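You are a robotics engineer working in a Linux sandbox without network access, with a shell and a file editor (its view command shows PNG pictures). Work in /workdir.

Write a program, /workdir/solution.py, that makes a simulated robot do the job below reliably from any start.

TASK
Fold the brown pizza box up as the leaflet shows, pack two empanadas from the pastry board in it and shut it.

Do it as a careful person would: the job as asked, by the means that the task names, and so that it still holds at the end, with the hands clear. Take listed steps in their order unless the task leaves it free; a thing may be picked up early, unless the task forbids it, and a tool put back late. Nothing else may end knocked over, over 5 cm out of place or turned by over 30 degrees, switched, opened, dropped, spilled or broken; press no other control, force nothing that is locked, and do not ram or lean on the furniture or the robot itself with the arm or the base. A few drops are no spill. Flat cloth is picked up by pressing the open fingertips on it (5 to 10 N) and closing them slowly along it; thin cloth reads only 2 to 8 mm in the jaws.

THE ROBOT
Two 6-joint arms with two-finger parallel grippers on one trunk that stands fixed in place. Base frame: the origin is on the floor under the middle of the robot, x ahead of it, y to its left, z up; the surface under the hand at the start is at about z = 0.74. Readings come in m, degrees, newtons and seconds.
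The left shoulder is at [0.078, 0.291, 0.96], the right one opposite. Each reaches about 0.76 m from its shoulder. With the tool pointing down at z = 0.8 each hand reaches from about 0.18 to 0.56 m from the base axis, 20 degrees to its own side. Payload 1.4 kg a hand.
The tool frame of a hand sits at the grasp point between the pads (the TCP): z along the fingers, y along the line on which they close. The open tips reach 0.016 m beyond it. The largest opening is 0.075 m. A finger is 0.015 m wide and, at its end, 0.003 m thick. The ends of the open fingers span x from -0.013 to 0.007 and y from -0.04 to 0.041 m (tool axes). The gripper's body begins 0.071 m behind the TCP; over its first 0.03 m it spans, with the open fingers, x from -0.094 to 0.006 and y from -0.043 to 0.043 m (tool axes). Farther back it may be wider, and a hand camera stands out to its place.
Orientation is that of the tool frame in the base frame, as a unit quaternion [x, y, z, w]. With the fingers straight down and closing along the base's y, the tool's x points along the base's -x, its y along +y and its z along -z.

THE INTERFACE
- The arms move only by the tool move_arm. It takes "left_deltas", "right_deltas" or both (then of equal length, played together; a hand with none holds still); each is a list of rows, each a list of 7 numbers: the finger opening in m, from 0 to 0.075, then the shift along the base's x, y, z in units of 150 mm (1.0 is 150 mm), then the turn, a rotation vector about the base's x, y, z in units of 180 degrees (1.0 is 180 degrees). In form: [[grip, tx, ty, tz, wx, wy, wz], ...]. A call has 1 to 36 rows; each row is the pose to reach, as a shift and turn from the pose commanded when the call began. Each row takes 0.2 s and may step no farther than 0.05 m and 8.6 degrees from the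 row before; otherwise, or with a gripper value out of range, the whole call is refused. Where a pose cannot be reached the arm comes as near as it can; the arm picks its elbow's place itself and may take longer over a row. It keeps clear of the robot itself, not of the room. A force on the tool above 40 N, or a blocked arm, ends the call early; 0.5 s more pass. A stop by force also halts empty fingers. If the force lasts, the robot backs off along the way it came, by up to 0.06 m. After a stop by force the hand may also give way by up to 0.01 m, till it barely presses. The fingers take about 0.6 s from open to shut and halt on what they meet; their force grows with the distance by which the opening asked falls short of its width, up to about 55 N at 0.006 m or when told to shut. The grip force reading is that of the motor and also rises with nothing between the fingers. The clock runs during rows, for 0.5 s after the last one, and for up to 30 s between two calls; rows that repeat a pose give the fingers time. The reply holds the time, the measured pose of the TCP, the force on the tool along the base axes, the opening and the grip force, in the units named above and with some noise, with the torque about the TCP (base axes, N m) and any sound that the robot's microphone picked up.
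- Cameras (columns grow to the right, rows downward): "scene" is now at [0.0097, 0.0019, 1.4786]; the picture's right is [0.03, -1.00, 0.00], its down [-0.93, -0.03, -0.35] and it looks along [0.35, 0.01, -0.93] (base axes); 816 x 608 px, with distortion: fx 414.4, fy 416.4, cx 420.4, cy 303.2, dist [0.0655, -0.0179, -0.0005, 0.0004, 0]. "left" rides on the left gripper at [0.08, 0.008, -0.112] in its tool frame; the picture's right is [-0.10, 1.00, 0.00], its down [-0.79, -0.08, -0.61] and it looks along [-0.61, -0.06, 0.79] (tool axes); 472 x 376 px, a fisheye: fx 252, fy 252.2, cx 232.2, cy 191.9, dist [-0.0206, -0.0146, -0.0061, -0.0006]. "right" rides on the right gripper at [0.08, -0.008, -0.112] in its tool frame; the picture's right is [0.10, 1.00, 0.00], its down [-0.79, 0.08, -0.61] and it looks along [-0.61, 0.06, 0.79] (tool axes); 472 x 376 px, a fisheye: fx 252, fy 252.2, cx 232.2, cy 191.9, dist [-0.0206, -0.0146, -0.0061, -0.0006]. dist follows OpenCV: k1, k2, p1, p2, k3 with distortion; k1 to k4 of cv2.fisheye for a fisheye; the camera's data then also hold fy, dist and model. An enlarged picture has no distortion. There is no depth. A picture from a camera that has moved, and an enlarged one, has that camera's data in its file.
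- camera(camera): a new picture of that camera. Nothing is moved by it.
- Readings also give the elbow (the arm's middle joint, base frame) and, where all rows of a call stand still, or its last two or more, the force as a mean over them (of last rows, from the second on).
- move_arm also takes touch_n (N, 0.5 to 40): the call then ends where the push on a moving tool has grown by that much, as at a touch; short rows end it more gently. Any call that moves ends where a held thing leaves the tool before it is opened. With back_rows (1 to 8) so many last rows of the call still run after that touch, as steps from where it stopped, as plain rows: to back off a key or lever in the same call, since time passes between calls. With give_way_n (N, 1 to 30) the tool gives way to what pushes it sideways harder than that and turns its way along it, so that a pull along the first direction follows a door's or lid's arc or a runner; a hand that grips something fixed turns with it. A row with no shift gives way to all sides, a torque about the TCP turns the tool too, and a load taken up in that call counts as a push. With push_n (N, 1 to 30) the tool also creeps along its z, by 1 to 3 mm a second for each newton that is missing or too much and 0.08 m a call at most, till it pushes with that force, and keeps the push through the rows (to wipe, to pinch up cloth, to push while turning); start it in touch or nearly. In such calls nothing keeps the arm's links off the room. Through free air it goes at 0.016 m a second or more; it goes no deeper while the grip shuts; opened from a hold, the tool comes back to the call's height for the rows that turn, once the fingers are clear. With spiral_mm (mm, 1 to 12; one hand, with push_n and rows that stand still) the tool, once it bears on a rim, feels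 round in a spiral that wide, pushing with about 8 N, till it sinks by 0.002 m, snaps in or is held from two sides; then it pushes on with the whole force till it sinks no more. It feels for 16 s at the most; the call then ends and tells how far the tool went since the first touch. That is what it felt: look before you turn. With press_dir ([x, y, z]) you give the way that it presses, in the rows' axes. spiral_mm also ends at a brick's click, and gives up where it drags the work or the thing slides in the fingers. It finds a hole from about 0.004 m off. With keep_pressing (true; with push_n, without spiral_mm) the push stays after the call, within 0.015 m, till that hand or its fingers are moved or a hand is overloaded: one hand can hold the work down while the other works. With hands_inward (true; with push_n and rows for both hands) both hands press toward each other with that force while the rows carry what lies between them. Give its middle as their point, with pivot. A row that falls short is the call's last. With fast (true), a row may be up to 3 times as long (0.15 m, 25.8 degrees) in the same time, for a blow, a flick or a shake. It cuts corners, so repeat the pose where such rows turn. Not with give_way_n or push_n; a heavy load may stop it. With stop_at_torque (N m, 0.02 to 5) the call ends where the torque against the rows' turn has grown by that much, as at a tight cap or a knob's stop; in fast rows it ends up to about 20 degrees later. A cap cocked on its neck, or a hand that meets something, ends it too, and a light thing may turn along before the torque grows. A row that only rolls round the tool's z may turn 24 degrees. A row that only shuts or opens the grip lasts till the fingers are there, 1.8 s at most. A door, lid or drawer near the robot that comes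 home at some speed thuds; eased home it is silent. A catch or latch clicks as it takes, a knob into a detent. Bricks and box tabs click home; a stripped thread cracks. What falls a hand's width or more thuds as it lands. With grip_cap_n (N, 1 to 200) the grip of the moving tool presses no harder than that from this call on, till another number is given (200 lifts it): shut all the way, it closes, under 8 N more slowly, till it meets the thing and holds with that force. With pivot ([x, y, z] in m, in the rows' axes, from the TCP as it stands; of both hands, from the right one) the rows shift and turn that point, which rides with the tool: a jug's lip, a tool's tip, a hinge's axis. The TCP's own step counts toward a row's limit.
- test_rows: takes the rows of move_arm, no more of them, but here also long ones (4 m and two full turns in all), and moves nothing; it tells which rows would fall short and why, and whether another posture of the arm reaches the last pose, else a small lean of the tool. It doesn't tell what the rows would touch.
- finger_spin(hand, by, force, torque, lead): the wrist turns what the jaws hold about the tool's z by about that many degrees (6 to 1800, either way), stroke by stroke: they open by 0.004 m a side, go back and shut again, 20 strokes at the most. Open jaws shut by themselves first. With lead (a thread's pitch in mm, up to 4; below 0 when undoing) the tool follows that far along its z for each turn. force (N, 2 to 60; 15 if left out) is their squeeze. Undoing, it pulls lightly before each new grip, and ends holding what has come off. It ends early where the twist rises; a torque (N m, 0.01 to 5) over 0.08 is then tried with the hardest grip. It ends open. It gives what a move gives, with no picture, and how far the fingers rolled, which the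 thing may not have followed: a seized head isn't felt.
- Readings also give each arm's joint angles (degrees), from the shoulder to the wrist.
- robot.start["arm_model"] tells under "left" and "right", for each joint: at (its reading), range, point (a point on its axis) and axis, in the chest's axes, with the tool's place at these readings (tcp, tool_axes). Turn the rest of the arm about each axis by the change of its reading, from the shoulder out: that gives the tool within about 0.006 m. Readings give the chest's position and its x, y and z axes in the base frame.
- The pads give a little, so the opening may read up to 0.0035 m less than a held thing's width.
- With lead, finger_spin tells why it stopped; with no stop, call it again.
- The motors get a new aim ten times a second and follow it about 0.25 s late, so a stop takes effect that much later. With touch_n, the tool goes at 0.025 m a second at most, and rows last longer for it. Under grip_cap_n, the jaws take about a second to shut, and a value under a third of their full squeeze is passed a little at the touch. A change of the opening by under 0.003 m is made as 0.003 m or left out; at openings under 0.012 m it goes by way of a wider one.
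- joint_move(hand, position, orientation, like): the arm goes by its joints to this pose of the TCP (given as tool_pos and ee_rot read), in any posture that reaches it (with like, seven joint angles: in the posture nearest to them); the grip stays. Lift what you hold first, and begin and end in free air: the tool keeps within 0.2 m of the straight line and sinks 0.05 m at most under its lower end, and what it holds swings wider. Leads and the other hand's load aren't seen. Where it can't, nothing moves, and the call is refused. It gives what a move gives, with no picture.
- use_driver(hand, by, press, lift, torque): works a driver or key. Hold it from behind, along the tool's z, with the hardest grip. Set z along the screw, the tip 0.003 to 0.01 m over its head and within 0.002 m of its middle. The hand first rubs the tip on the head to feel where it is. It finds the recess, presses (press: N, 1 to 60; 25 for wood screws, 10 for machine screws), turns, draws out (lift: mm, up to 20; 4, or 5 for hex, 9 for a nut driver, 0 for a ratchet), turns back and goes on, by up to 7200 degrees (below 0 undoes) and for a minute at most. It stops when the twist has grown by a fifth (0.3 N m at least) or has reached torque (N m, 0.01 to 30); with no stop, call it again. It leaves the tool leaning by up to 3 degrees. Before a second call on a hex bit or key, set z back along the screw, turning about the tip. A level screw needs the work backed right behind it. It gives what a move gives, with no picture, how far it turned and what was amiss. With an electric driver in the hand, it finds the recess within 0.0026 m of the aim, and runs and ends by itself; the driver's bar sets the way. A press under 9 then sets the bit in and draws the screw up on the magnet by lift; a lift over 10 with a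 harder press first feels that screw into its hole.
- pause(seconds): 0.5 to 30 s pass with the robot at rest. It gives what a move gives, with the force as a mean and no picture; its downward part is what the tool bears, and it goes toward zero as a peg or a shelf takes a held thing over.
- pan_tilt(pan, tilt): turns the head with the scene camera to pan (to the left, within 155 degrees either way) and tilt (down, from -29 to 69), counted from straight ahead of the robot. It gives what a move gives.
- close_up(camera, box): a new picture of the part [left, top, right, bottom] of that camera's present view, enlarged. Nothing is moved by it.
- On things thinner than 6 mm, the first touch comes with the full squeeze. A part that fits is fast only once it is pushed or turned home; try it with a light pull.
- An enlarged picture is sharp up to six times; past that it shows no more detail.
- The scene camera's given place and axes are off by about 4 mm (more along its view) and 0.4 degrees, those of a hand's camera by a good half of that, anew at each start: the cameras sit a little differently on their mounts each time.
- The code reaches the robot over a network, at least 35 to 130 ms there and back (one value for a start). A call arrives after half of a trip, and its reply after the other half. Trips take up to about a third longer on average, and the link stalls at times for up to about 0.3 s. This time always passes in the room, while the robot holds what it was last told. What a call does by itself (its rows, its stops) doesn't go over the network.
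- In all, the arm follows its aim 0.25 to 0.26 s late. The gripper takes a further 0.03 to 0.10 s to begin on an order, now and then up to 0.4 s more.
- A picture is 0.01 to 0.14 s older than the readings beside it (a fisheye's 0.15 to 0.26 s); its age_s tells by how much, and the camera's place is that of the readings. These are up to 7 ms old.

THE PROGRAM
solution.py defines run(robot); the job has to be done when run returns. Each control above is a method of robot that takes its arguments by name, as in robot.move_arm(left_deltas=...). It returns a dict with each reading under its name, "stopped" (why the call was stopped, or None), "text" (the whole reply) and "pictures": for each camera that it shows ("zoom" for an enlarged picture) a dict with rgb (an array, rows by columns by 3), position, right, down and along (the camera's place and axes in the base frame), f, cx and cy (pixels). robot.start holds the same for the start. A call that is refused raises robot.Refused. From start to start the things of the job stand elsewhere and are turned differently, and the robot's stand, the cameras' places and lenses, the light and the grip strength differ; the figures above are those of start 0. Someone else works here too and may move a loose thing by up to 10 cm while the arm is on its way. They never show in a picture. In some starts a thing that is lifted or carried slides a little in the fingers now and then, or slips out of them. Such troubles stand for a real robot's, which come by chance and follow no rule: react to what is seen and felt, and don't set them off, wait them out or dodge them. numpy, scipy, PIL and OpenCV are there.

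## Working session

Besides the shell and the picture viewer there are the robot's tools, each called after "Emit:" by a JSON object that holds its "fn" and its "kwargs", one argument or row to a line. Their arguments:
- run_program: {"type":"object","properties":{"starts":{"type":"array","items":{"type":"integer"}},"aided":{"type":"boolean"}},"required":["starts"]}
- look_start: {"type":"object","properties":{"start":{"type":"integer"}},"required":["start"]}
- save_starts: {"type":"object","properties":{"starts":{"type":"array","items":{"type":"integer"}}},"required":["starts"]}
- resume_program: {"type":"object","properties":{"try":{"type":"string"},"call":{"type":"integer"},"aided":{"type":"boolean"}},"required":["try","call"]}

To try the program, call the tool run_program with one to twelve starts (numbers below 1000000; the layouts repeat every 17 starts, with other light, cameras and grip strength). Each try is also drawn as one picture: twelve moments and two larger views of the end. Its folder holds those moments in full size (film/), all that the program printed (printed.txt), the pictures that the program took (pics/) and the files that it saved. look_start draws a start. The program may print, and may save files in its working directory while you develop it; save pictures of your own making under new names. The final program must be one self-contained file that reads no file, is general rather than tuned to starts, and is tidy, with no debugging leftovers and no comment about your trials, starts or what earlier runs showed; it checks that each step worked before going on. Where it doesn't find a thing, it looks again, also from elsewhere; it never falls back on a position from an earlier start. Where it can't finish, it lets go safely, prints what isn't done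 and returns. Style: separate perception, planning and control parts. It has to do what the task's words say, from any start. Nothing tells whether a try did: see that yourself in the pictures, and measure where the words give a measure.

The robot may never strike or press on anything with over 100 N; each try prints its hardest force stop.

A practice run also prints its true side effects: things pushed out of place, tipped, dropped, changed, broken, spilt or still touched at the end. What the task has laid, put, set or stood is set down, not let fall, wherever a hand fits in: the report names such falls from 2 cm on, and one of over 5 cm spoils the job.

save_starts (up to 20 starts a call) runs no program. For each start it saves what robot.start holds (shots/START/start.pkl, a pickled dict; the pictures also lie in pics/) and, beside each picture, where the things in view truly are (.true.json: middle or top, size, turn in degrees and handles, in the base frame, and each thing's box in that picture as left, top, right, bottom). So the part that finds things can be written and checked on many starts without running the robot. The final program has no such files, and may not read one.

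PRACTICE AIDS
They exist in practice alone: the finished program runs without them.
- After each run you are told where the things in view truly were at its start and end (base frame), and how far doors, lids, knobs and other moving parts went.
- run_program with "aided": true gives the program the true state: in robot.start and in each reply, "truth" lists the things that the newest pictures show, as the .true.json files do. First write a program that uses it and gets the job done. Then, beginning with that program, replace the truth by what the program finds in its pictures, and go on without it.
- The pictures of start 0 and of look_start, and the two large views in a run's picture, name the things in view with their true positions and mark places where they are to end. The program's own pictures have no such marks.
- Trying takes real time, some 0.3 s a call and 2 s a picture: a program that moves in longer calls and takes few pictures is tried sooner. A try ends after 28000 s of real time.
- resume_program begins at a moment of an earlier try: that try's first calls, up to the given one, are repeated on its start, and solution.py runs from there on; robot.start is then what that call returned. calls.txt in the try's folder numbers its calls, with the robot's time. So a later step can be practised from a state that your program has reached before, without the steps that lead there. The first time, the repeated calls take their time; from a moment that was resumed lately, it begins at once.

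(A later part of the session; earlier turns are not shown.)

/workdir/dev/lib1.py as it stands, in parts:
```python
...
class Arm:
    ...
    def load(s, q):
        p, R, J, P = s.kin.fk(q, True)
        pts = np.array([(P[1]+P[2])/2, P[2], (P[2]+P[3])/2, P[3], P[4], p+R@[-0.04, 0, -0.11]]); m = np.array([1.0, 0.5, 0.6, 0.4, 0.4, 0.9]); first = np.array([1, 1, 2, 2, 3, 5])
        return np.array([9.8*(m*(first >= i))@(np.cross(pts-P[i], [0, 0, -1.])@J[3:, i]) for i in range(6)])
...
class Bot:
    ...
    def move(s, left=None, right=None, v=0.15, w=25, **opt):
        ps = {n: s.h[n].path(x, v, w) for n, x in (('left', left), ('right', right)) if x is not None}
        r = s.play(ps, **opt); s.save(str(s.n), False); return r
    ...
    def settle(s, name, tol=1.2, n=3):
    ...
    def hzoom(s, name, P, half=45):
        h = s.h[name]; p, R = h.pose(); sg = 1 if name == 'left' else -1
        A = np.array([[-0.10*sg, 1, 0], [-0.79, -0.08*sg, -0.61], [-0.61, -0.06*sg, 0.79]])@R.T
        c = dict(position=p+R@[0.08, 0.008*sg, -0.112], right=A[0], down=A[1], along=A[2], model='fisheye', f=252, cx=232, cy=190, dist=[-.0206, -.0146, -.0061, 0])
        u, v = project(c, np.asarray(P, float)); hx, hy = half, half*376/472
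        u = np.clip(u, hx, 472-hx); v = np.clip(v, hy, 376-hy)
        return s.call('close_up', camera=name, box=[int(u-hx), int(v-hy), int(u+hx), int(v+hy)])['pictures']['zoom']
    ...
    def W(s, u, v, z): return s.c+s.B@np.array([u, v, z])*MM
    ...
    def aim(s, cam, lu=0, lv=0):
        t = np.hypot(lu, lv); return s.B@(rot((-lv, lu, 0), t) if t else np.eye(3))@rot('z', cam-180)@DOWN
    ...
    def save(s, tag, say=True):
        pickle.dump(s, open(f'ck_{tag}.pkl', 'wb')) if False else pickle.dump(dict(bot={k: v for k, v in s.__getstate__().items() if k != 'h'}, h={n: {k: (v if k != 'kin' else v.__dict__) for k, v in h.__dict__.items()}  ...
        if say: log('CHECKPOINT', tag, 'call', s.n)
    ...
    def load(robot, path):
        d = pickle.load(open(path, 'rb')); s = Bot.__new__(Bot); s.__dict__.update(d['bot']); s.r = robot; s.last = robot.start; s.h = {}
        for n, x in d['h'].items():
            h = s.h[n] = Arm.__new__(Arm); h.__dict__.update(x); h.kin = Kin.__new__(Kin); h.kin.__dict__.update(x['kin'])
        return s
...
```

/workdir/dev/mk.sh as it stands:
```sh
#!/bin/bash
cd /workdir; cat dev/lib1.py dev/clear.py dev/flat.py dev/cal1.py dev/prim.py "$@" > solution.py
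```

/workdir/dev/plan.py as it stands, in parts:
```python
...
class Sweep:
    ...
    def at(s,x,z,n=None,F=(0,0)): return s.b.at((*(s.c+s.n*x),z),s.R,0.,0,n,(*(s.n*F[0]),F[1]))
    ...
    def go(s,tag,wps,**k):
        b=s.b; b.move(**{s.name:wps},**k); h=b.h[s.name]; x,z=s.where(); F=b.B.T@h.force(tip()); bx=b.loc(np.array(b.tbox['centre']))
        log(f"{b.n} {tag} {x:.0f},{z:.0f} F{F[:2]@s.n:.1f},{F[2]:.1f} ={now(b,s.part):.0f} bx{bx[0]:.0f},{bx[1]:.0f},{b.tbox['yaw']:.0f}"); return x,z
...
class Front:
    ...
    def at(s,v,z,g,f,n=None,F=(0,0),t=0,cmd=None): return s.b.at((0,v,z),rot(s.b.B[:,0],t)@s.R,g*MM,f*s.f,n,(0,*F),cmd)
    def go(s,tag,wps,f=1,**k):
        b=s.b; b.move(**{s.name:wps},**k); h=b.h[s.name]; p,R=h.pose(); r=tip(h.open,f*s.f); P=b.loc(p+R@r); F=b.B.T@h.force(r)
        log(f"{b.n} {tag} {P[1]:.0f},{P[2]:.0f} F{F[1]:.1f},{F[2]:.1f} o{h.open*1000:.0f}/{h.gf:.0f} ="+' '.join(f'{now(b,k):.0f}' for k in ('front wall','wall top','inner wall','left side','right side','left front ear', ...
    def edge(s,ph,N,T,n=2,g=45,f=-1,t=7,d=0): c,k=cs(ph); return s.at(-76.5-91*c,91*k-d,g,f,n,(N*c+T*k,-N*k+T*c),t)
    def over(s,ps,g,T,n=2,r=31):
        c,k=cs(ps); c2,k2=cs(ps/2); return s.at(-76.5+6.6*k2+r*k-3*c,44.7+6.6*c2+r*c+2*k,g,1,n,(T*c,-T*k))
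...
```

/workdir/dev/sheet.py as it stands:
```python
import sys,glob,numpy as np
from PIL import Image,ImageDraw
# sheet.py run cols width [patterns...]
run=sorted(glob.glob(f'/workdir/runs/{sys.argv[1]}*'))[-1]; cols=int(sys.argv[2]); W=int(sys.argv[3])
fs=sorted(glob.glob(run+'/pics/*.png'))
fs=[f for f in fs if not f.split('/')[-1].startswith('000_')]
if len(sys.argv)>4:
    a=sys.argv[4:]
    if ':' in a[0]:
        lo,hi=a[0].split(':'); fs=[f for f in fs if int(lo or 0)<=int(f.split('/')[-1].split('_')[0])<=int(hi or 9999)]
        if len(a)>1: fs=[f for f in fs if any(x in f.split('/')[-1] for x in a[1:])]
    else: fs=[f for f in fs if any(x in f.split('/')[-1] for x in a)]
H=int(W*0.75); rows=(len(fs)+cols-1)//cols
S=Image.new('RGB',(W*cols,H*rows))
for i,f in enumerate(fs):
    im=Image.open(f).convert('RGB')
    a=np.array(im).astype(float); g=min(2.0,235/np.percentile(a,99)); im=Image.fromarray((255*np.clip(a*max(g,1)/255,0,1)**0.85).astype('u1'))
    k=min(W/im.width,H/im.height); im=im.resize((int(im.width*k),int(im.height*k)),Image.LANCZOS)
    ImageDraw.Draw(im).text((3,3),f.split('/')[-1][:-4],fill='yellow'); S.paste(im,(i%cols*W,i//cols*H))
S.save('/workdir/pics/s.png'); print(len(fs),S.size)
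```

```bash
cd /workdir; python3 - <<'E'
import json
d=json.load(open('shots/16/pics/000_scene.true.json'))
for k,v in d.items():
    if k!='things': print(k,v)
for t in d['things']: print(json.dumps(t))
E
for r in 039 040 041 042 043 044 045 046 047 048 049; do echo "## $r"; tail -22 runs/${r}_start16/log.txt | cut -c1-150; done
```

```text
time_s 0.0
{"name": "brown pizza box", "centre": [0.387, 0.152, 0.741], "size": [0.163, 0.153, 0.003], "yaw": -6.0, "tilt": 0, "foot_top_z": [0.74, 0.743], "box": [304, 279, 365, 340]}
{"name": "empanada", "centre": [0.333, -0.188, 0.769], "size": [0.108, 0.051, 0.029], "yaw": 117.0, "tilt": 0, "foot_top_z": [0.754, 0.783], "box": [444, 285, 481, 314]}
{"name": "brown pizza box inside", "top": [0.387, 0.153, 0.743], "size": [0.136, 0.116], "yaw": -6.0}
{"name": "empanada", "centre": [0.41, -0.136, 0.769], "size": [0.108, 0.051, 0.03], "yaw": 129.0, "tilt": 0, "foot_top_z": [0.754, 0.784], "box": [420, 262, 453, 292]}
{"name": "pastry board", "centre": [0.372, -0.162, 0.747], "size": [0.135, 0.2, 0.014], "yaw": 124.0, "tilt": 0, "foot_top_z": [0.74, 0.754], "box": [409, 256, 497, 335]}
{"name": "brown pizza box left side", "centre": [0.285, 0.163, 0.741], "moves": "turns", "axis": [0.11, 0.99, 0.0], "pivot": [0.306, 0.16, 0.741], "now": 0.0, "shut_open": [90.0, 0.0], "box": [303, 335, 364, 356]}
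{"name": "brown pizza box left front ear", "centre": [0.274, 0.063, 0.741], "handles": [[0.281, 0.041, 0.741]], "moves": "turns", "axis": [-0.99, 0.11, 0.0], "pivot": [0.276, 0.09, 0.741], "now": -0.0, "shut_open": [90.0, 0.0], "box": [363, 335, 386, 351]}
{"name": "brown pizza box front wall", "centre": [0.377, 0.054, 0.741], "moves": "turns", "axis": [-0.99, 0.11, 0.0], "pivot": [0.379, 0.075, 0.741], "now": -0.0, "shut_open": [90.0, 0.0], "box": [365, 278, 382, 336]}
{"name": "brown pizza box wall top", "centre": [0.374, 0.029, 0.741], "moves": "turns", "axis": [-0.99, 0.11, 0.0], "pivot": [0.375, 0.033, 0.741], "now": -0.0, "shut_open": [90.0, 0.0], "box": [381, 279, 385, 333]}
{"name": "brown pizza box inner wall", "centre": [0.372, 0.005, 0.741], "handles": [[0.37, -0.008, 0.741]], "moves": "turns", "axis": [-0.99, 0.11, 0.0], "pivot": [0.374, 0.026, 0.741], "now": 0.0, "shut_open": [90.0, 0.0], "box": [383, 279, 401, 333]}
{"name": "brown pizza box left back ear", "centre": [0.295, 0.26, 0.741], "handles": [[0.306, 0.277, 0.741]], "moves": "turns", "axis": [0.99, -0.11, 0.0], "pivot": [0.292, 0.235, 0.741], "now": 0.0, "shut_open": [90.0, 0.0], "box": [283, 341, 305, 356]}
{"name": "brown pizza box back wall", "centre": [0.398, 0.249, 0.741], "moves": "turns", "axis": [0.99, -0.11, 0.0], "pivot": [0.395, 0.228, 0.741], "now": -0.0, "shut_open": [90.0, 0.0], "box": [286, 283, 309, 341]}
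{"name": "brown pizza box right side", "centre": [0.49, 0.141, 0.741], "moves": "turns", "axis": [-0.11, -0.99, 0.0], "pivot": [0.468, 0.143, 0.741], "now": 0.0, "shut_open": [90.0, 0.0], "box": [310, 266, 364, 283]}
{"name": "brown pizza box right front ear", "centre": [0.479, 0.041, 0.741], "handles": [[0.473, 0.02, 0.741]], "moves": "turns", "axis": [-0.99, 0.11, 0.0], "pivot": [0.483, 0.068, 0.741], "now": -0.0, "shut_open": [90.0, 0.0], "box": [364, 266, 384, 279]}
{"name": "brown pizza box right back ear", "centre": [0.5, 0.238, 0.741], "handles": [[0.498, 0.256, 0.741]], "moves": "turns", "axis": [0.99, -0.11, 0.0], "pivot": [0.498, 0.213, 0.741], "now": 0.0, "shut_open": [90.0, 0.0], "box": [302, 270, 311, 282]}
{"name": "brown pizza box left lid wing", "centre": [0.315, 0.354, 0.741], "handles": [[0.306, 0.365, 0.741]], "moves": "turns", "axis": [0.11, 0.99, 0.0], "pivot": [0.331, 0.35, 0.741], "now": 0.0, "shut_open": [90.0, 0.0], "box": [230, 339, 284, 357]}
## 039
181 push r tip[-102.3  -38.7   38.6] goal[-83 -35  32] F[ 5.6  1.2 -1.5] o0/42 IW=8.2 LBE=87.6 LFE=-29.6 LLW=18.0 LS=92.4 RBE=87.4 RLW=5.1 RS=85.4 WT=
IW=8.2 LBE=87.6 LFE=-29.6 LLW=18.0 LS=87.5 RBE=87.4 RLW=5.1 RS=85.4 WT=3.0 |[0 1 1]-6,0
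CHECKPOINT ears call 182
choose 19 ((180, -12, 0), (0, 50, 135, -20, 25)) 9
189 sync [389. 151. 740.] -6.0 IW=8.2 LBE=87.6 LFE=-29.6 LS=87.4 RBE=87.4 RFE=87.9 RS=85.4 WT=3.0 |[0 0 1]-6,0
CHECKPOINT prefront call 189
191 down -169,0 F4.9,0.2 o0/42 =-0 3 8 87 85 -30 88
192 in -160,30 F3.6,1.5 o0/42 =9 12 19 87 85 -30 88
193 up -141,56 F2.7,1.1 o0/43 =27 16 24 87 85 -30 88
194 up -84,76 F1.9,0.0 o0/42 =75 14 21 86 85 -39 88
195 ps20 -71,76 F3.1,0.3 o0/43 =85 15 20 83 85 -43 89
196 ps45 -57,70 F3.2,-1.9 o25/0 =86 33 27 82 85 -43 89
197 ps70 -44,60 F1.5,-3.5 o50/0 =85 55 28 83 85 -43 89
198 ps95 -45,37 F-0.8,-2.0 o50/0 =84 83 28 83 88 -43 89
199 ps120 -48,29 F-1.9,-3.3 o47/1 =85 88 35 83 90 -43 89
200 ps140 -53,26 F-1.8,-3.5 o36/1 =86 87 44 82 90 -45 89
201 ps160 -61,21 F-0.8,-2.1 o24/2 =88 86 67 84 90 -54 89
202 ps175 -67,22 F1.0,-2.7 o15/16 =89 77 90 84 88 -62 90
204 shut -69,22 F0.8,-2.8 o12/17 =89 72 99 84 88 -62 90
206 open -56,89 F0.2,0.1 o40/0 =51 48 52 82 85 -32 88
FW=50.9 IW=51.9 LBE=87.6 LFE=-32.1 LLW=18.0 LS=82.4 RBE=87.4 RLW=5.1 RS=85.4 WT=47.6 |[ 2 -2  1]-5,0
CHECKPOINT front call 207
## 040
choose 36 ((135, 22, -12), (0, 95, 135, 0, 10)) 74
178 left front ear r tip[-48.7 -90.1   6. ] goal[-37 -78  11] F[ 2.   3.1 -1.4] o0/42 IW=6.2 LBE=87.6 LFE=67.8 LS=91.9 RBE=87.4 RFE=87.9 RLW=5.1 RS=85
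179 left front ear r tip[-58.5 -33.    9.5] goal[-68 -30  11] F[-3.2 -0.4  0.1] o0/42 IW=6.5 LBE=87.6 LFE=149.4 LS=85.3 RBE=87.4 RFE=113.1 RLW=5.1 RS=
IW=6.5 LBE=87.6 LFE=78.7 LS=84.6 RBE=87.4 RFE=87.9 RLW=5.1 RS=84.7 WT=2.4 |[-1  1  1]-7,0
181 push r tip[-107.3  -37.1   38.1] goal[-83 -35  32] F[ 6.9  0.2 -0.8] o0/42 IW=6.6 LBE=87.6 LFE=78.7 LLW=18.0 LS=92.2 RBE=87.4 RLW=5.1 RS=84.7 WT=2
IW=6.6 LBE=87.6 LFE=78.7 LLW=18.0 LS=87.8 RBE=87.4 RLW=5.1 RS=84.7 WT=2.4 |[0 1 1]-6,0
CHECKPOINT ears call 182
choose 19 ((180, -12, 0), (0, 50, 135, -20, 25)) 9
189 sync [390. 151. 740.] -6.0 IW=6.6 LBE=87.6 LFE=78.7 LS=87.8 RBE=87.4 RFE=87.9 RS=84.7 WT=2.4 |[0 0 1]-6,0
CHECKPOINT prefront call 189
192 down -169,-0 F4.7,0.3 o0/42 =-0 2 7 88 85 79 88
193 in -160,31 F3.4,1.5 o0/42 =9 12 19 88 85 79 88
194 up -145,52 F3.0,2.2 o0/42 =23 16 23 88 85 79 88
195 up -88,73 F2.0,1.0 o0/42 =73 13 19 82 85 86 88
196 ps20 -68,72 F2.5,1.8 o0/42 =91 12 17 82 85 91 91
197 ps45 -59,70 F3.3,-1.9 o25/0 =91 22 26 82 84 98 102
198 ps70 -46,63 F1.7,-4.4 o50/0 =92 42 28 82 84 102 108
199 ps95 -45,44 F-0.2,-4.1 o50/0 =91 56 42 83 84 98 100
200 ps120 -52,28 F-1.4,-3.4 o47/0 =91 62 68 86 86 94 94
201 ps140 -56,18 F-2.3,-1.1 o36/0 =88 70 79 87 87 89 89
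202 ps160 -59,18 F-1.3,-1.0 o24/2 =88 69 87 87 87 89 89
STOP stopped in row 3 (right hand): the held thing left the tool; the commanded pose is now the measured one []
## 041
right joints allow a turn about the tool's z of: [60.0, -100.0]
chest position: [-0.0002, 0.0, 0.9599]
chest axes: [[1.0, 0.0, 0.0002], [0.0, 1.0, 0.0], [-0.0002, 0.0, 1.0]]
head pan, tilt: [-10.4, 64.7]
stopped in row 3 (right hand): the held thing left the tool; the commanded pose is now the measured one
clock: 452.0
left_tool_pos: [0.3923, 0.204, 0.7607]
left_ee_rot: [0.404, 0.866, -0.166, 0.241]
left_contact_force: [-1.5, 0.0, 6.4]
left_mean force: [-0.66, 0.62, 6.08]
left_wrist_torque: [0.09, 0.04, 0.0]
left_opening: 0.0
left_grip_force: 39.0
left_joint angles: [7.9, 26.4, 0.0, 131.8, -0.9, 64.0,
206 down -64,2 F-0.2,-3.6 o18/1 =89 67 101 88 88 90 90
208 shut12 -69,5 F-0.3,0.5 o12/6 =90 66 110 88 88 90 90
209 shut20 -71,5 F-0.1,0.3 o9/21 =90 66 113 88 88 90 90
210 shut30 -71,5 F-0.2,0.3 o9/27 =90 66 113 88 88 90 90
211 shut45 -71,5 F-0.2,0.3 o8/55 =90 66 114 88 88 90 90
213 open -56,69 F-2.2,6.3 o38/41 =75 10 111 88 88 88 88
BW=14.0 FW=75.1 IW=111.3 LBE=87.4 LFE=88.1 LLW=18.0 LS=87.8 lid=3.1 RBE=87.1 RFE=88.0 RS=87.7 WT=10.0 |[  3 -16  26]-7,17
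CHECKPOINT front call 214
## 042
204 down -66,19 F0.4,-2.5 o16/2 =89 67 100 88 88 90 -1
205 shut -71,19 F0.3,-0.5 o9/10 =90 69 111 88 88 90 -1
CHECKPOINT pinched call 205
206 press10 -72,14 F0.3,-9.8 o9/11 =90 69 111 88 88 90 -1
207 press18 -72,-1 F-0.8,-12.8 o9/11 =90 71 109 88 88 90 -1
208 press24 -74,-3 F-0.9,-18.1 o9/10 =90 71 109 88 88 90 -1
209 press29 -74,-5 F-1.1,-22.4 o9/10 =90 71 109 88 88 90 -1
210 cap25 -74,-6 F-1.2,-22.3 o9/35 =90 70 110 88 88 90 -1
212 open -70,3 F0.4,1.3 o24/0 =90 70 110 88 88 90 -1
## 043
214 free -50,7 F-0.7,1.0 o40/0 =86 55 89 88 88 89 -1
216 up -47,52 F-1.5,4.0 o41/6 =73 28 94 88 88 88 -1
217 close -50,45 F-0.9,2.1 o37/54 =77 -3 124 88 88 88 -1
CHECKPOINT above call 218
219 press5 -54,33 F-1.3,-0.6 o37/54 =78 0 124 90 90 89 -1
220 press12 -58,19 F-1.6,-3.2 o37/54 =81 3 124 90 91 90 -1
221 press20 -59,17 F-1.3,-10.5 o36/52 =81 3 124 90 91 89 -1
STOP stopped in row 4 (right hand): the force on the tool passed its limit at 61 N (the readings are from after the stop); the commanded pose is now t
## 044
204 shut -72,20 F0.6,0.4 o8/37 =90 68 112 88 88 90 -1
CHECKPOINT pinched call 204
205 press15 -72,14 F0.1,-13.3 o8/38 =90 68 112 88 88 90 -1
206 press24 -74,11 F0.0,-21.5 o8/38 =90 68 112 88 88 90 -1
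207 press30 -76,5 F-0.4,-25.7 o8/37 =90 68 112 88 88 90 -1
208 press34 -76,4 F-0.5,-29.4 o8/38 =90 68 112 88 88 90 -1
209 ease -72,15 F0.7,-6.5 o8/38 =90 68 112 88 88 90 -1
choose 13 ((-70, 200, 0, 58), 0) 105
215 above l tip[-76.8 -69.6  54.2] goal[-70 -70  58] F[ 1.5 -0.3  0.4] o0/38 FW=90.4 IW=112.3 LBE=87.5 LFE=89.8 LLW=18.0 LS=88.1 RBE=87.3 RS=88.1 WT=6
CHECKPOINT above call 216
217 top4 l tip[-74.7 -65.7  29.3] goal[-70 -70  46] F[ 1.1  1.1 -0.1] o0/39 FW=90.4 IW=112.3 LBE=87.5 LFE=89.8 LLW=18.0 LS=88.0 RBE=87.3 RS=88.1 WT=67
218 top12 l tip[-73.5 -63.9  24.3] goal[-70 -70  46] F[ 1.   1.4 -6.5] o0/39 FW=90.4 IW=112.4 LBE=87.5 LFE=89.8 LLW=18.0 LS=88.0 RBE=87.3 RS=88.1 WT=6
219 top20 l tip[-72.2 -61.2  19.7] goal[-70 -70  46] F[  1.    1.  -13.6] o0/39 FW=90.4 IW=112.4 LBE=87.5 LFE=89.8 LLW=18.0 LS=88.0 RBE=87.3 RS=88.1 W
220 top28 l tip[-72.2 -58.5  13.2] goal[-70 -70  46] F[  1.5   0.8 -19.7] o0/39 FW=90.4 IW=112.5 LBE=87.5 LFE=89.8 LLW=18.0 LS=88.0 RBE=87.3 RS=88.0 W
222 off l tip[-74.9 -25.9  72.3] goal[-70 -30  75] F[ 2.1 -4.1 -1.3] o0/39 FW=90.4 IW=112.5 LBE=87.5 LFE=89.8 LLW=18.0 LS=88.0 RBE=87.3 RS=88.0 WT=67.
223 open -31,4 F-0.2,2.0 o70/0 =52 38 67 88 85 85 -1
CHECKPOINT open call 224
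## 045
205 lean -66,21 F0.0,-0.5 o13/3 =89 69 104 88 88 90 -1
206 shut -68,21 F-0.3,0.1 o9/34 =90 69 111 88 88 90 -1
CHECKPOINT pinched call 206
207 roll0 -73,7 F-1.0,-21.0 o9/34 =90 69 111 88 88 90 -1
   lean 0.7 =69.4 |[1 2 2]-7,1
208 roll5 -71,9 F-0.8,-21.4 o10/23 =91 72 108 88 88 90 -1
   lean 4.8 =71.7 |[1 2 1]-7,0
209 roll10 -70,9 F-0.4,-21.8 o12/23 =91 73 107 88 88 90 -1
   lean 9.3 =73.2 |[1 2 1]-7,0
210 roll14 -69,9 F-0.5,-21.7 o14/24 =91 74 106 88 88 90 -1
   lean 12.2 =74.2 |[1 2 1]-7,0
211 roll18 -70,8 F-0.7,-21.2 o16/23 =91 75 106 88 88 90 -1
   lean 15.5 =74.8 |[1 2 1]-7,0
213 back -71,14 F-0.3,-6.8 o9/17 =90 74 107 88 88 90 -1
214 open -33,5 F0.0,2.0 o70/0 =52 43 64 88 85 85 -1
CHECKPOINT open call 215
## 046
204 shut -71,19 F0.5,0.5 o9/21 =90 68 112 88 88 90 -1
wall -75.84647187474629
choose 12 ((-50, 200, -15, 46), 0) 109
207 touch l tip[-54.9 -71.3   6.4] goal[-50 -66   6] F[-0.6  1.6  1.2] o0/39 FW=90.5 IW=114.1 LBE=167.2 LFE=90.0 LLW=18.0 LS=88.0 RBE=87.4 RS=88.1 WT=
208 chock l tip[-55.5 -70.9   1.8] goal[-50 -66   3] F[ -0.3   2.5 -12.2] o0/39 FW=90.5 IW=114.4 LBE=168.5 LFE=89.9 LLW=18.0 LS=88.0 RBE=87.4 RS=88.0 
209 open -67,61 F0.2,-0.1 o26/0 =90 64 113 88 88 90 -1
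210 close -73,50 F-0.3,1.0 o0/42 =90 64 113 88 88 90 -1
CHECKPOINT above call 212
213 press4 -74,34 F-0.7,-0.3 o0/42 =90 64 113 88 88 90 -1
214 press10 -73,23 F-1.7,-2.4 o0/42 =90 64 113 88 88 90 -1
215 press16 -72,10 F-3.0,-4.0 o0/42 =90 64 113 88 88 90 -1
216 press22 -69,1 F-3.8,-6.9 o0/42 =90 64 112 88 88 90 -1
217 press28 -70,-1 F-3.9,-12.4 o0/42 =90 65 112 88 88 90 -1
219 up -79,104 F0.1,-1.3 o0/42 =90 65 111 88 88 90 -1
FW=89.7 IW=111.0 LBE=103.7 LFE=89.6 LLW=18.0 LS=87.8 RBE=87.3 RS=87.9 WT=63.2 |[-21  93  16]4,9
CHECKPOINT front call 221
## 047
wall -80.74979563248789
209 open -71,61 F0.1,0.0 o26/0 =90 64 113 88 88 90 -1
210 close -78,52 F-0.5,1.0 o0/43 =90 64 113 88 88 90 -1
CHECKPOINT above call 213
214 press3 -83,48 F0.8,-4.1 o0/42 =90 64 113 88 88 90 -1
215 press8 -83,47 F0.6,-8.7 o0/43 =90 66 111 88 88 90 -1
216 press12 -83,46 F0.5,-12.3 o0/42 =90 70 108 88 88 90 -1
217 press16 -83,44 F0.2,-15.9 o0/43 =90 70 108 88 88 90 -1
218 press20 -83,43 F0.1,-19.6 o0/42 =90 70 108 88 88 90 -1
219 press24 -85,40 F-0.2,-22.7 o0/43 =90 70 107 88 88 90 -1
220 press28 -86,36 F-0.5,-25.4 o0/42 =90 70 107 88 88 90 -1
222 up -83,99 F-0.0,0.4 o0/42 =90 70 107 88 88 90 -1
FW=51.7 IW=67.5 LBE=100.5 LFE=85.2 LLW=18.0 LS=87.5 RBE=87.2 RS=85.4 WT=39.4 |[-11  -5   1]3,0
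CHECKPOINT front call 224
## 048
216 push l tip[-55.8 -73.6   5.4] goal[-52 -72   6] F[ 0.2 -1.1 -0.5] o0/39 FW=90.0 IW=108.9 LBE=170.1 LFE=89.6 LLW=18.0 LS=88.1 RBE=87.4 RLW=5.1 RS=8
217 push l tip[-55.9 -74.7   5.7] goal[-52 -72   6] F[-0.1 -3.2  0.2] o0/38 FW=90.0 IW=108.0 LBE=170.3 LFE=89.6 LLW=18.0 LS=88.1 RBE=87.4 RLW=5.1 RS=8
218 press10 -83,46 F2.3,-10.4 o0/42 =90 69 108 88 88 90 -1
T=69.4 |[-6 -6  2]-3,0
219 press12 -83,46 F2.3,-12.3 o0/43 =90 69 108 88 88 90 -1
T=69.4 |[-6 -6  2]-3,0
220 press14 -82,45 F2.3,-14.2 o0/42 =90 69 108 88 88 90 -1
T=69.3 |[-6 -6  2]-3,0
221 press17 -83,44 F2.2,-16.9 o0/43 =90 69 108 88 88 90 -1
T=69.3 |[-6 -6  2]-3,0
222 press20 -82,44 F2.1,-19.7 o0/43 =90 69 108 88 88 90 -1
T=69.3 |[-7 -6  2]-3,0
223 press24 -83,42 F1.9,-23.2 o0/43 =90 69 108 88 88 90 -1
T=69.3 |[-7 -6  2]-3,0
STOP None ['right hand out of reach, approached as far as the arm can: row 3 (row 3: the arm would meet the other arm; short by 0.005 m and 1.0 degree
## 049
217 ease -72,16 F0.6,-6.5 o8/37 =90 68 112 88 88 90 -1
218 above l tip[-74.  -73.8  53.9] goal[-68 -77  58] F[ 1.4 -2.3 -0.4] o0/39 FW=90.4 IW=112.2 LBE=87.5 LFE=89.8 LLW=18.0 LS=88.1 RBE=87.3 RS=88.1 WT=6
220 top2 l tip[-73.3 -76.7  52.5] goal[-68 -77  47] F[ 2.3 -3.8 -5.3] o0/39 FW=90.1 IW=111.8 LBE=87.5 LFE=89.6 LLW=18.0 LS=88.1 RBE=87.3 RS=88.1 WT=68
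221 top6 l tip[-73.  -76.8  51.5] goal[-68 -77  47] F[ 1.8 -2.7 -8.9] o0/38 FW=90.1 IW=111.7 LBE=87.5 LFE=89.6 LLW=18.0 LS=88.1 RBE=87.3 RS=88.1 WT=68
223 top10 l tip[-73.  -76.7  50.7] goal[-68 -77  47] F[  1.6  -2.5 -12.6] o0/39 FW=90.1 IW=111.8 LBE=87.5 LFE=89.6 LLW=18.0 LS=88.1 RBE=87.3 RS=88.1 W
224 top14 l tip[-72.6 -76.3  49.9] goal[-68 -77  47] F[  1.2  -2.3 -16.2] o0/39 FW=90.1 IW=111.8 LBE=87.5 LFE=89.6 LLW=18.0 LS=88.1 RBE=87.3 RS=88.1 W
225 top18 l tip[-72.7 -76.2  48.8] goal[-68 -77  47] F[  0.9  -1.7 -19.8] o0/39 FW=90.1 IW=111.7 LBE=87.5 LFE=89.6 LLW=18.0 LS=88.1 RBE=87.3 RS=88.1 W
226 top22 l tip[-72.3 -75.8  47.9] goal[-68 -77  47] F[  0.8  -1.8 -23.7] o0/38 FW=90.1 IW=111.7 LBE=87.5 LFE=89.6 LLW=18.0 LS=88.1 RBE=87.3 RS=88.1 W
227 top26 l tip[-73.  -75.5  46.1] goal[-68 -77  47] F[  0.5  -1.1 -27.1] o0/39 FW=90.1 IW=111.7 LBE=87.5 LFE=89.6 LLW=18.0 LS=88.1 RBE=87.3 RS=88.1 W
228 off l tip[-72.8 -26.6  75.5] goal[-68 -30  80] F[ 1.7 -2.4 -0.4] o0/39 FW=90.4 IW=112.1 LBE=87.5 LFE=89.8 LLW=18.0 LS=88.1 RBE=87.3 RS=88.1 WT=67.
229 open -69,15 F0.4,-0.3 o16/2 =89 62 106 88 88 90 -1
230 open -59,14 F-0.4,0.4 o30/1 =87 54 95 88 87 89 -1
CHECKPOINT open call 231
```

```bash
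cd /workdir
cat > dev/e44.py <<'E'
def run(robot):
    b=Bot.load(robot,'/workdir/runs/040_start16/ck_prefront.pkl'); s=Front(b,b.aim(180,-12,0))
    s.b.move(**{s.name:[s.at(-182,9,0,0)]}); s.b.settle(s.name,n=1)
    s.go('down',[s.at(-182,0,0,0,3,(0,-1)),s.at(-171,0,0,0,3,(2,-1)),s.at(-171,0,0,0,3,(5,0))],0)
    s.go('in',[s.edge(p,N,1.2,2,0,0,0,6) for p,N in ((10,5),(18,5),(27,4))],0)
    s.go('up',[s.edge(p,N,1.6,2,0,0,0,d) for p,N,d in ((38,3,9),(50,2,15))],0)
    s.go('up',[s.edge(p,1,2,2,0,0,0,d) for p,d in ((62,22),(74,27),(86,29))],0)
    b.save('up')
    for ps,g,T,r in ((20,0,5,16),(45,0,6,16),(70,25,7,16),(95,40,9,16),(105,40,11,17),(120,42,7,24),(140,36,6,31),(160,26,4,35)): s.go(f'ps{ps}',[s.over(ps,g,T,3,r)])
    b.save('rolled'); b.hzoom('right',b.W(0,-70,10),110)
    s.go('shut',[s.at(-68,9,16,1,3,(0,-4)),s.at(-73,9,10,0,8,(0,-6),cmd=-1)],grip_cap_n=20)
    s.go('drag',[s.at(-73,9,10,0,4,(0,-18),cmd=-1)]); b.hzoom('right',b.W(0,-70,10),110); b.save('pinched')
    s.go('open',[s.at(-73,9,20,0,4)]); s.go('open',[s.at(-73,9,34,0,4)]);  b.hzoom('right',b.W(0,-70,10),110); b.save('open')
E
bash dev/mk.sh dev/plan.py dev/p2.py dev/e44.py; python3 dev/dry.py 16
```

```text
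dry ok 20 calls 26 s
```

Emit:
{"fn": "resume_program", "kwargs": {
  "try": "runs/040_start16",
  "call": 189,
  "aided": true
}}

```text
start 16: the program ran to its end; ended at 458 s after 21 calls; force stops 0; side effects: empanada box is still touched; picture: runs/051_start16/film.png
truly, at the start (base frame, m): brown pizza box middle [0.387, 0.152, 0.741], turned -6.0 degrees; empanada middle [0.333, -0.188, 0.769], turned 117.0 degrees; brown pizza box inside top [0.387, 0.153, 0.743], turned -6.0 degrees; empanada middle [0.41, -0.136, 0.769], turned 129.0 degrees; pastry board middle [0.372, -0.162, 0.747], turned 124.0 degrees; brown pizza box left side middle [0.285, 0.163, 0.741], turned to 0.0 degrees (shut 90.0, open 0.0); brown pizza box left front ear middle [0.274, 0.063, 0.741], turned to -0.0 degrees (shut 90.0, open 0.0); brown pizza box front wall middle [0.377, 0.054, 0.741], turned to -0.0 degrees (shut 90.0, open 0.0); brown pizza box wall top middle [0.374, 0.029, 0.741], turned to -0.0 degrees (shut 90.0, open 0.0); brown pizza box inner wall middle [0.372, 0.005, 0.741], turned to 0.0 degrees (shut 90.0, open 0.0); brown pizza box left back ear middle [0.295, 0.26, 0.741], turned to 0.0 degrees (shut 90.0, open 0.0); brown pizza box back wall middle [0.398, 0.249, 0.741], turned to -0.0 degrees (shut 90.0, open 0.0); brown pizza box right side middle [0.49, 0.141, 0.741], turned to 0.0 degrees (shut 90.0, open 0.0); brown pizza box right front ear middle [0.479, 0.041, 0.741], turned to -0.0 degrees (shut 90.0, open 0.0); brown pizza box right back ear middle [0.5, 0.238, 0.741], turned to 0.0 degrees (shut 90.0, open 0.0); brown pizza box left lid wing middle [0.315, 0.354, 0.741], turned to 0.0 degrees (shut 90.0, open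 0.0)
truly, at the end (base frame, m): brown pizza box middle [0.39, 0.151, 0.741], turned -7.0 degrees; empanada middle [0.333, -0.188, 0.769], turned 117.0 degrees; brown pizza box inside top [0.39, 0.153, 0.743], turned -7.0 degrees; empanada middle [0.41, -0.136, 0.769], turned 129.0 degrees; brown pizza box front wall middle [0.379, 0.054, 0.742], turned to 1.1 degrees (shut 90.0, open 0.0); brown pizza box wall top middle [0.376, 0.03, 0.745], turned to 40.0 degrees (shut 90.0, open 0.0); brown pizza box inner wall middle [0.374, 0.014, 0.763], turned to 9.9 degrees (shut 90.0, open 0.0); brown pizza box back wall middle [0.401, 0.249, 0.741], turned to 0.0 degrees (shut 90.0, open 0.0); brown pizza box left front ear middle [0.326, 0.08, 0.764], turned to 78.7 degrees (shut 90.0, open 0.0); brown pizza box left back ear middle [0.341, 0.232, 0.764], turned to 87.5 degrees (shut 90.0, open 0.0); brown pizza box right front ear middle [0.438, 0.071, 0.765], turned to 87.9 degrees (shut 90.0, open 0.0); brown pizza box right back ear middle [0.457, 0.218, 0.765], turned to 87.3 degrees (shut 90.0, open 0.0); brown pizza box left side middle [0.308, 0.161, 0.763], turned to 87.7 degrees (shut 90.0, open 0.0); brown pizza box right side middle [0.473, 0.142, 0.763], turned to 84.7 degrees (shut 90.0, open 0.0); brown pizza box lid middle [0.412, 0.341, 0.741], turned to -0.0 degrees (shut 90.0, open 0.0); brown pizza box left lid wing middle [0.32, 0.355, 0.747], turned to 18.0 degrees (shut 90.0, open 0.0)
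truly, parts that move: brown pizza box left side turns from 90 (shut) to 0 (open) degrees: 0 at the start, 0 to 152.4 on the way, 87.7 at the end; brown pizza box left front ear turns from 90 (shut) to 0 (open) degrees: -0 at the start, -48.3 to 149.4 on the way, 78.7 at the end; brown pizza box front wall turns from 90 (shut) to 0 (open) degrees: -0 at the start, -0 to 16.4 on the way, 1.1 at the end; brown pizza box wall top turns from 90 (shut) to 0 (open) degrees: -0 at the start, -0 to 87.7 on the way, 40 at the end; brown pizza box inner wall turns from 90 (shut) to 0 (open) degrees: 0 at the start, 0 to 28.4 on the way, 9.9 at the end; brown pizza box left back ear turns from 90 (shut) to 0 (open) degrees: 0 at the start, -48.2 to 170.9 on the way, 87.5 at the end; brown pizza box back wall turns from 90 (shut) to 0 (open) degrees: -0 at the start, -0.2 to 2.3 on the way, 0 at the end; brown pizza box right side turns from 90 (shut) to 0 (open) degrees: 0 at the start, 0 to 147.2 on the way, 84.7 at the end
```

```bash
cd /workdir; cat runs/051_start16/log.txt
```

```text
192 down -169,0 F4.7,0.3 o0/43 =-0 2 7 88 85 79 88
193 in -160,31 F3.6,1.3 o0/42 =9 12 19 88 85 79 88
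194 up -149,46 F3.6,2.1 o0/42 =16 17 25 88 85 79 88
195 up -97,51 F2.8,2.1 o0/42 =15 88 26 88 85 79 88
CHECKPOINT up call 195
196 ps20 -51,62 F1.3,1.5 o0/42 =2 41 10 88 85 79 88
197 ps45 -47,47 F0.5,2.2 o0/42 =2 41 10 88 85 79 88
198 ps70 -52,39 F0.1,-0.6 o25/0 =2 41 10 88 85 79 88
199 ps95 -72,19 F-1.6,-0.8 o40/0 =2 41 10 88 85 79 88
200 ps105 -87,3 F-2.5,0.8 o40/0 =1 40 10 88 85 79 88
201 ps120 -87,3 F-1.7,2.2 o40/0 =1 40 10 88 85 79 88
202 ps140 -88,3 F-1.3,0.1 o37/0 =1 40 10 88 85 79 88
203 ps160 -89,3 F0.5,-0.9 o26/0 =-0 40 10 88 85 79 88
CHECKPOINT rolled call 203
205 shut -88,2 F1.0,-4.8 o0/42 =-0 40 10 88 85 79 88
206 drag -88,-1 F0.5,-16.1 o0/42 =-0 40 10 88 85 79 88
CHECKPOINT pinched call 207
208 open -84,3 F2.5,-0.1 o20/0 =1 40 10 88 85 79 88
209 open -79,3 F3.0,-0.4 o34/0 =1 40 10 88 85 79 88
CHECKPOINT open call 210
```

```bash
cd /workdir; cat > dev/e44.py <<'E'
def run(robot):
    b=Bot.load(robot,'/workdir/runs/040_start16/ck_195.pkl'); s=Front(b,b.aim(180,-12,0))
    s.go('deep',[s.at(-84,60,0,0,3,(1,0)),s.at(-77,58,0,0,3,(2,0))])
    for ps,g,T,r in ((25,0,5,16),(45,0,6,16),(70,25,7,16),(95,40,9,16),(105,40,11,17),(120,42,7,24),(140,36,6,31),(160,26,4,35)): s.go(f'ps{ps}',[s.over(ps,g,T,3,r)])
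    b.save('rolled'); b.hzoom('right',b.W(0,-70,10),110)
    s.go('shut',[s.at(-68,9,16,1,3,(0,-4)),s.at(-73,9,10,0,8,(0,-6),cmd=-1)],grip_cap_n=20)
    s.go('drag',[s.at(-73,9,10,0,4,(0,-18),cmd=-1)]); b.hzoom('right',b.W(0,-70,10),110); b.save('pinched')
    s.go('open',[s.at(-73,9,20,0,4)]); s.go('open',[s.at(-73,9,34,0,4)]);  b.hzoom('right',b.W(0,-70,10),110); b.save('open')
E
bash dev/mk.sh dev/plan.py dev/p2.py dev/e44.py; python3 dev/dry.py 16; sed -n 193,197p runs/040_start16/calls.txt | cut -c1-100
```

```text
dry ok 16 calls 18 s
193 436.7 s move_arm
194 438.1 s move_arm
195 440.0 s move_arm
196 441.2 s move_arm
197 442.6 s move_arm
```

Emit:
{"fn": "resume_program", "kwargs": {
  "try": "runs/040_start16",
  "call": 195,
  "aided": true
}}

```text
start 16: the program ran to its end; ended at 460 s after 16 calls; force stops 0; side effects: empanada box is still touched; empanada box inner is still touched; picture: runs/052_start16/film.png
truly, at the start (base frame, m): brown pizza box middle [0.387, 0.152, 0.741], turned -6.0 degrees; empanada middle [0.333, -0.188, 0.769], turned 117.0 degrees; brown pizza box inside top [0.387, 0.153, 0.743], turned -6.0 degrees; empanada middle [0.41, -0.136, 0.769], turned 129.0 degrees; pastry board middle [0.372, -0.162, 0.747], turned 124.0 degrees; brown pizza box left side middle [0.285, 0.163, 0.741], turned to 0.0 degrees (shut 90.0, open 0.0); brown pizza box left front ear middle [0.274, 0.063, 0.741], turned to -0.0 degrees (shut 90.0, open 0.0); brown pizza box front wall middle [0.377, 0.054, 0.741], turned to -0.0 degrees (shut 90.0, open 0.0); brown pizza box wall top middle [0.374, 0.029, 0.741], turned to -0.0 degrees (shut 90.0, open 0.0); brown pizza box inner wall middle [0.372, 0.005, 0.741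], turned to 0.0 degrees (shut 90.0, open 0.0); brown pizza box left back ear middle [0.295, 0.26, 0.741], turned to 0.0 degrees (shut 90.0, open 0.0); brown pizza box back wall middle [0.398, 0.249, 0.741], turned to -0.0 degrees (shut 90.0, open 0.0); brown pizza box right side middle [0.49, 0.141, 0.741], turned to 0.0 degrees (shut 90.0, open 0.0); brown pizza box right front ear middle [0.479, 0.041, 0.741], turned to -0.0 degrees (shut 90.0, open 0.0); brown pizza box right back ear middle [0.5, 0.238, 0.741], turned to 0.0 degrees (shut 90.0, open 0.0); brown pizza box left lid wing middle [0.315, 0.354, 0.741], turned to 0.0 degrees (shut 90.0, open 0.0)
truly, at the end (base frame, m): brown pizza box middle [0.39, 0.152, 0.741], turned -7.0 degrees; empanada middle [0.333, -0.188, 0.769], turned 117.0 degrees; brown pizza box inside top [0.39, 0.153, 0.743], turned -7.0 degrees; empanada middle [0.41, -0.136, 0.769], turned 129.0 degrees; brown pizza box front wall middle [0.381, 0.076, 0.763], turned to 91.1 degrees (shut 90.0, open 0.0); brown pizza box back wall middle [0.401, 0.249, 0.741], turned to 0.0 degrees (shut 90.0, open 0.0); brown pizza box wall top middle [0.381, 0.077, 0.788], turned to 13.7 degrees (shut 90.0, open 0.0); brown pizza box left back ear middle [0.338, 0.232, 0.766], turned to 87.5 degrees (shut 90.0, open 0.0); brown pizza box right back ear middle [0.458, 0.219, 0.766], turned to 87.3 degrees (shut 90.0, open 0.0); brown pizza box left front ear middle [0.324, 0.088, 0.767], turned to 94.4 degrees (shut 90.0, open 0.0); brown pizza box inner wall middle [0.383, 0.089, 0.809], turned to 16.8 degrees (shut 90.0, open 0.0); brown pizza box right front ear middle [0.439, 0.075, 0.766], turned to 96.2 degrees (shut 90.0, open 0.0);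 brown pizza box left side middle [0.306, 0.161, 0.763], turned to 81.6 degrees (shut 90.0, open 0.0); brown pizza box right side middle [0.474, 0.142, 0.763], turned to 83.2 degrees (shut 90.0, open 0.0); brown pizza box lid middle [0.412, 0.342, 0.741], turned to -0.0 degrees (shut 90.0, open 0.0); brown pizza box left lid wing middle [0.32, 0.355, 0.747], turned to 18.0 degrees (shut 90.0, open 0.0)
truly, parts that move: brown pizza box left side turns from 90 (shut) to 0 (open) degrees: 0 at the start, 0 to 87.8 on the way, 81.6 at the end; brown pizza box left front ear turns from 90 (shut) to 0 (open) degrees: -0 at the start, -0 to 106.4 on the way, 94.4 at the end; brown pizza box front wall turns from 90 (shut) to 0 (open) degrees: -0 at the start, -0 to 92.3 on the way, 91.1 at the end; brown pizza box wall top turns from 90 (shut) to 0 (open) degrees: -0 at the start, -0 to 15.6 on the way, 13.7 at the end; brown pizza box inner wall turns from 90 (shut) to 0 (open) degrees: 0 at the start, 0 to 23.3 on the way, 16.8 at the end; brown pizza box left back ear turns from 90 (shut) to 0 (open) degrees: 0 at the start, 0 to 87.6 on the way, 87.5 at the end; brown pizza box back wall turns from 90 (shut) to 0 (open) degrees: -0 at the start, -0 to -0 on the way, 0 at the end; brown pizza box right side turns from 90 (shut) to 0 (open) degrees: 0 at the start, 0 to 84.7 on the way, 83.2 at the end
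```

```bash
cd /workdir; cat runs/052_start16/log.txt; python3 dev/sheet.py 052 3 500 zoom
```

```text
196 deep -85,55 F2.6,0.7 o0/42 =84 9 13 82 85 88 89
197 ps25 -78,55 F4.7,1.0 o0/43 =91 8 12 82 85 91 91
198 ps45 -77,55 F5.0,-2.2 o0/42 =91 9 12 82 84 94 98
199 ps70 -76,55 F4.3,-7.1 o25/0 =92 11 12 82 84 106 116
200 ps95 -84,39 F1.2,-7.7 o40/0 =91 9 14 82 84 91 92
201 ps105 -100,11 F-0.4,-2.7 o40/0 =91 14 17 82 84 94 95
202 ps120 -101,11 F0.6,-1.1 o42/0 =91 14 17 82 84 95 97
203 ps140 -103,8 F0.5,-2.4 o36/0 =91 14 18 82 83 94 96
204 ps160 -104,2 F2.1,-1.5 o26/0 =91 14 18 82 83 92 93
CHECKPOINT rolled call 204
206 shut -107,-1 F2.6,-4.8 o0/42 =91 13 18 82 83 92 92
207 drag -107,-3 F1.6,-16.3 o0/42 =91 14 19 82 83 92 92
CHECKPOINT pinched call 208
209 open -106,0 F5.2,-0.4 o20/0 =91 10 14 82 83 91 92
210 open -105,1 F6.0,-1.1 o33/0 =91 14 17 82 83 94 96
CHECKPOINT open call 211
3 (1500, 375)
```

View /workdir/pics/s.png

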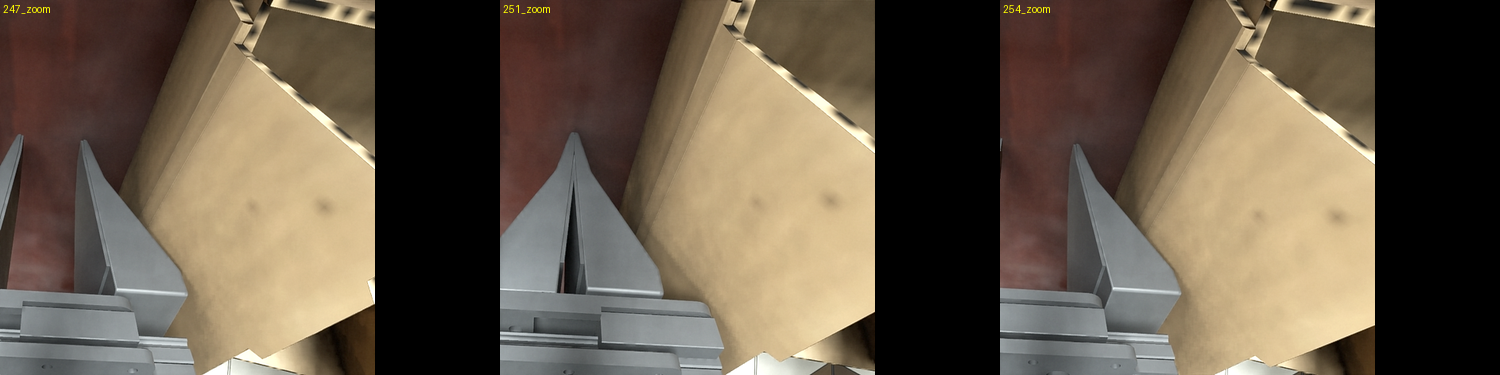

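```bash
cd /workdir; cat > dev/e44.py <<'E'
def run(robot):
    b=Bot.load(robot,'/workdir/runs/040_start16/ck_197.pkl'); s=Front(b,b.aim(180,-12,0))
    s.go('ps70',[s.over(70,22,4.5,3)]); v,z=s.go('ps88',[s.over(88,22,4.5,3)])
    g=v+64
    for N in (8,14,20,26): s.go(f'iron{N}',[s.at(v,46,g,1,3,(0,-N))])
    b.save('ironed'); b.hzoom('right',b.W(0,-70,40),110)
    s.go('ease',[s.at(v,50,g,1,3,(0,-3))]); s.go('wide',[s.at(v,50,50,1,4,(0,-3))])
    for ps,g,T,r in ((105,50,5,31),(122,46,5,31),(140,36,5,33),(160,26,4,35)): s.go(f'ps{ps}',[s.over(ps,g,T,3,r)])
    b.save('rolled'); b.hzoom('right',b.W(0,-70,10),110)
    s.go('shut',[s.at(-68,9,16,1,3,(0,-4)),s.at(-73,9,10,0,8,(0,-6),cmd=-1)],grip_cap_n=20)
    s.go('drag',[s.at(-73,9,10,0,4,(0,-18),cmd=-1)]); b.hzoom('right',b.W(0,-70,10),110); b.save('pinched')
    s.go('open',[s.at(-73,9,20,0,4)]); s.go('open',[s.at(-73,9,34,0,4)]);  b.hzoom('right',b.W(0,-70,10),110); b.save('open')
E
bash dev/mk.sh dev/plan.py dev/p2.py dev/e44.py; python3 dev/dry.py 16
```

```text
call 198 clear 19 row 2/3
call 199 clear 12 row 2/3
call 200 clear 9 row 2/3
call 201 clear 9 row 0/3
call 202 clear 9 row 0/3
call 203 clear 9 row 0/3
call 205 clear 9 row 0/3
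call 206 clear 14 row 0/4
call 207 clear 20 row 0/3
call 209 clear 20 row 2/3
dry ok 20 calls 22 s
```

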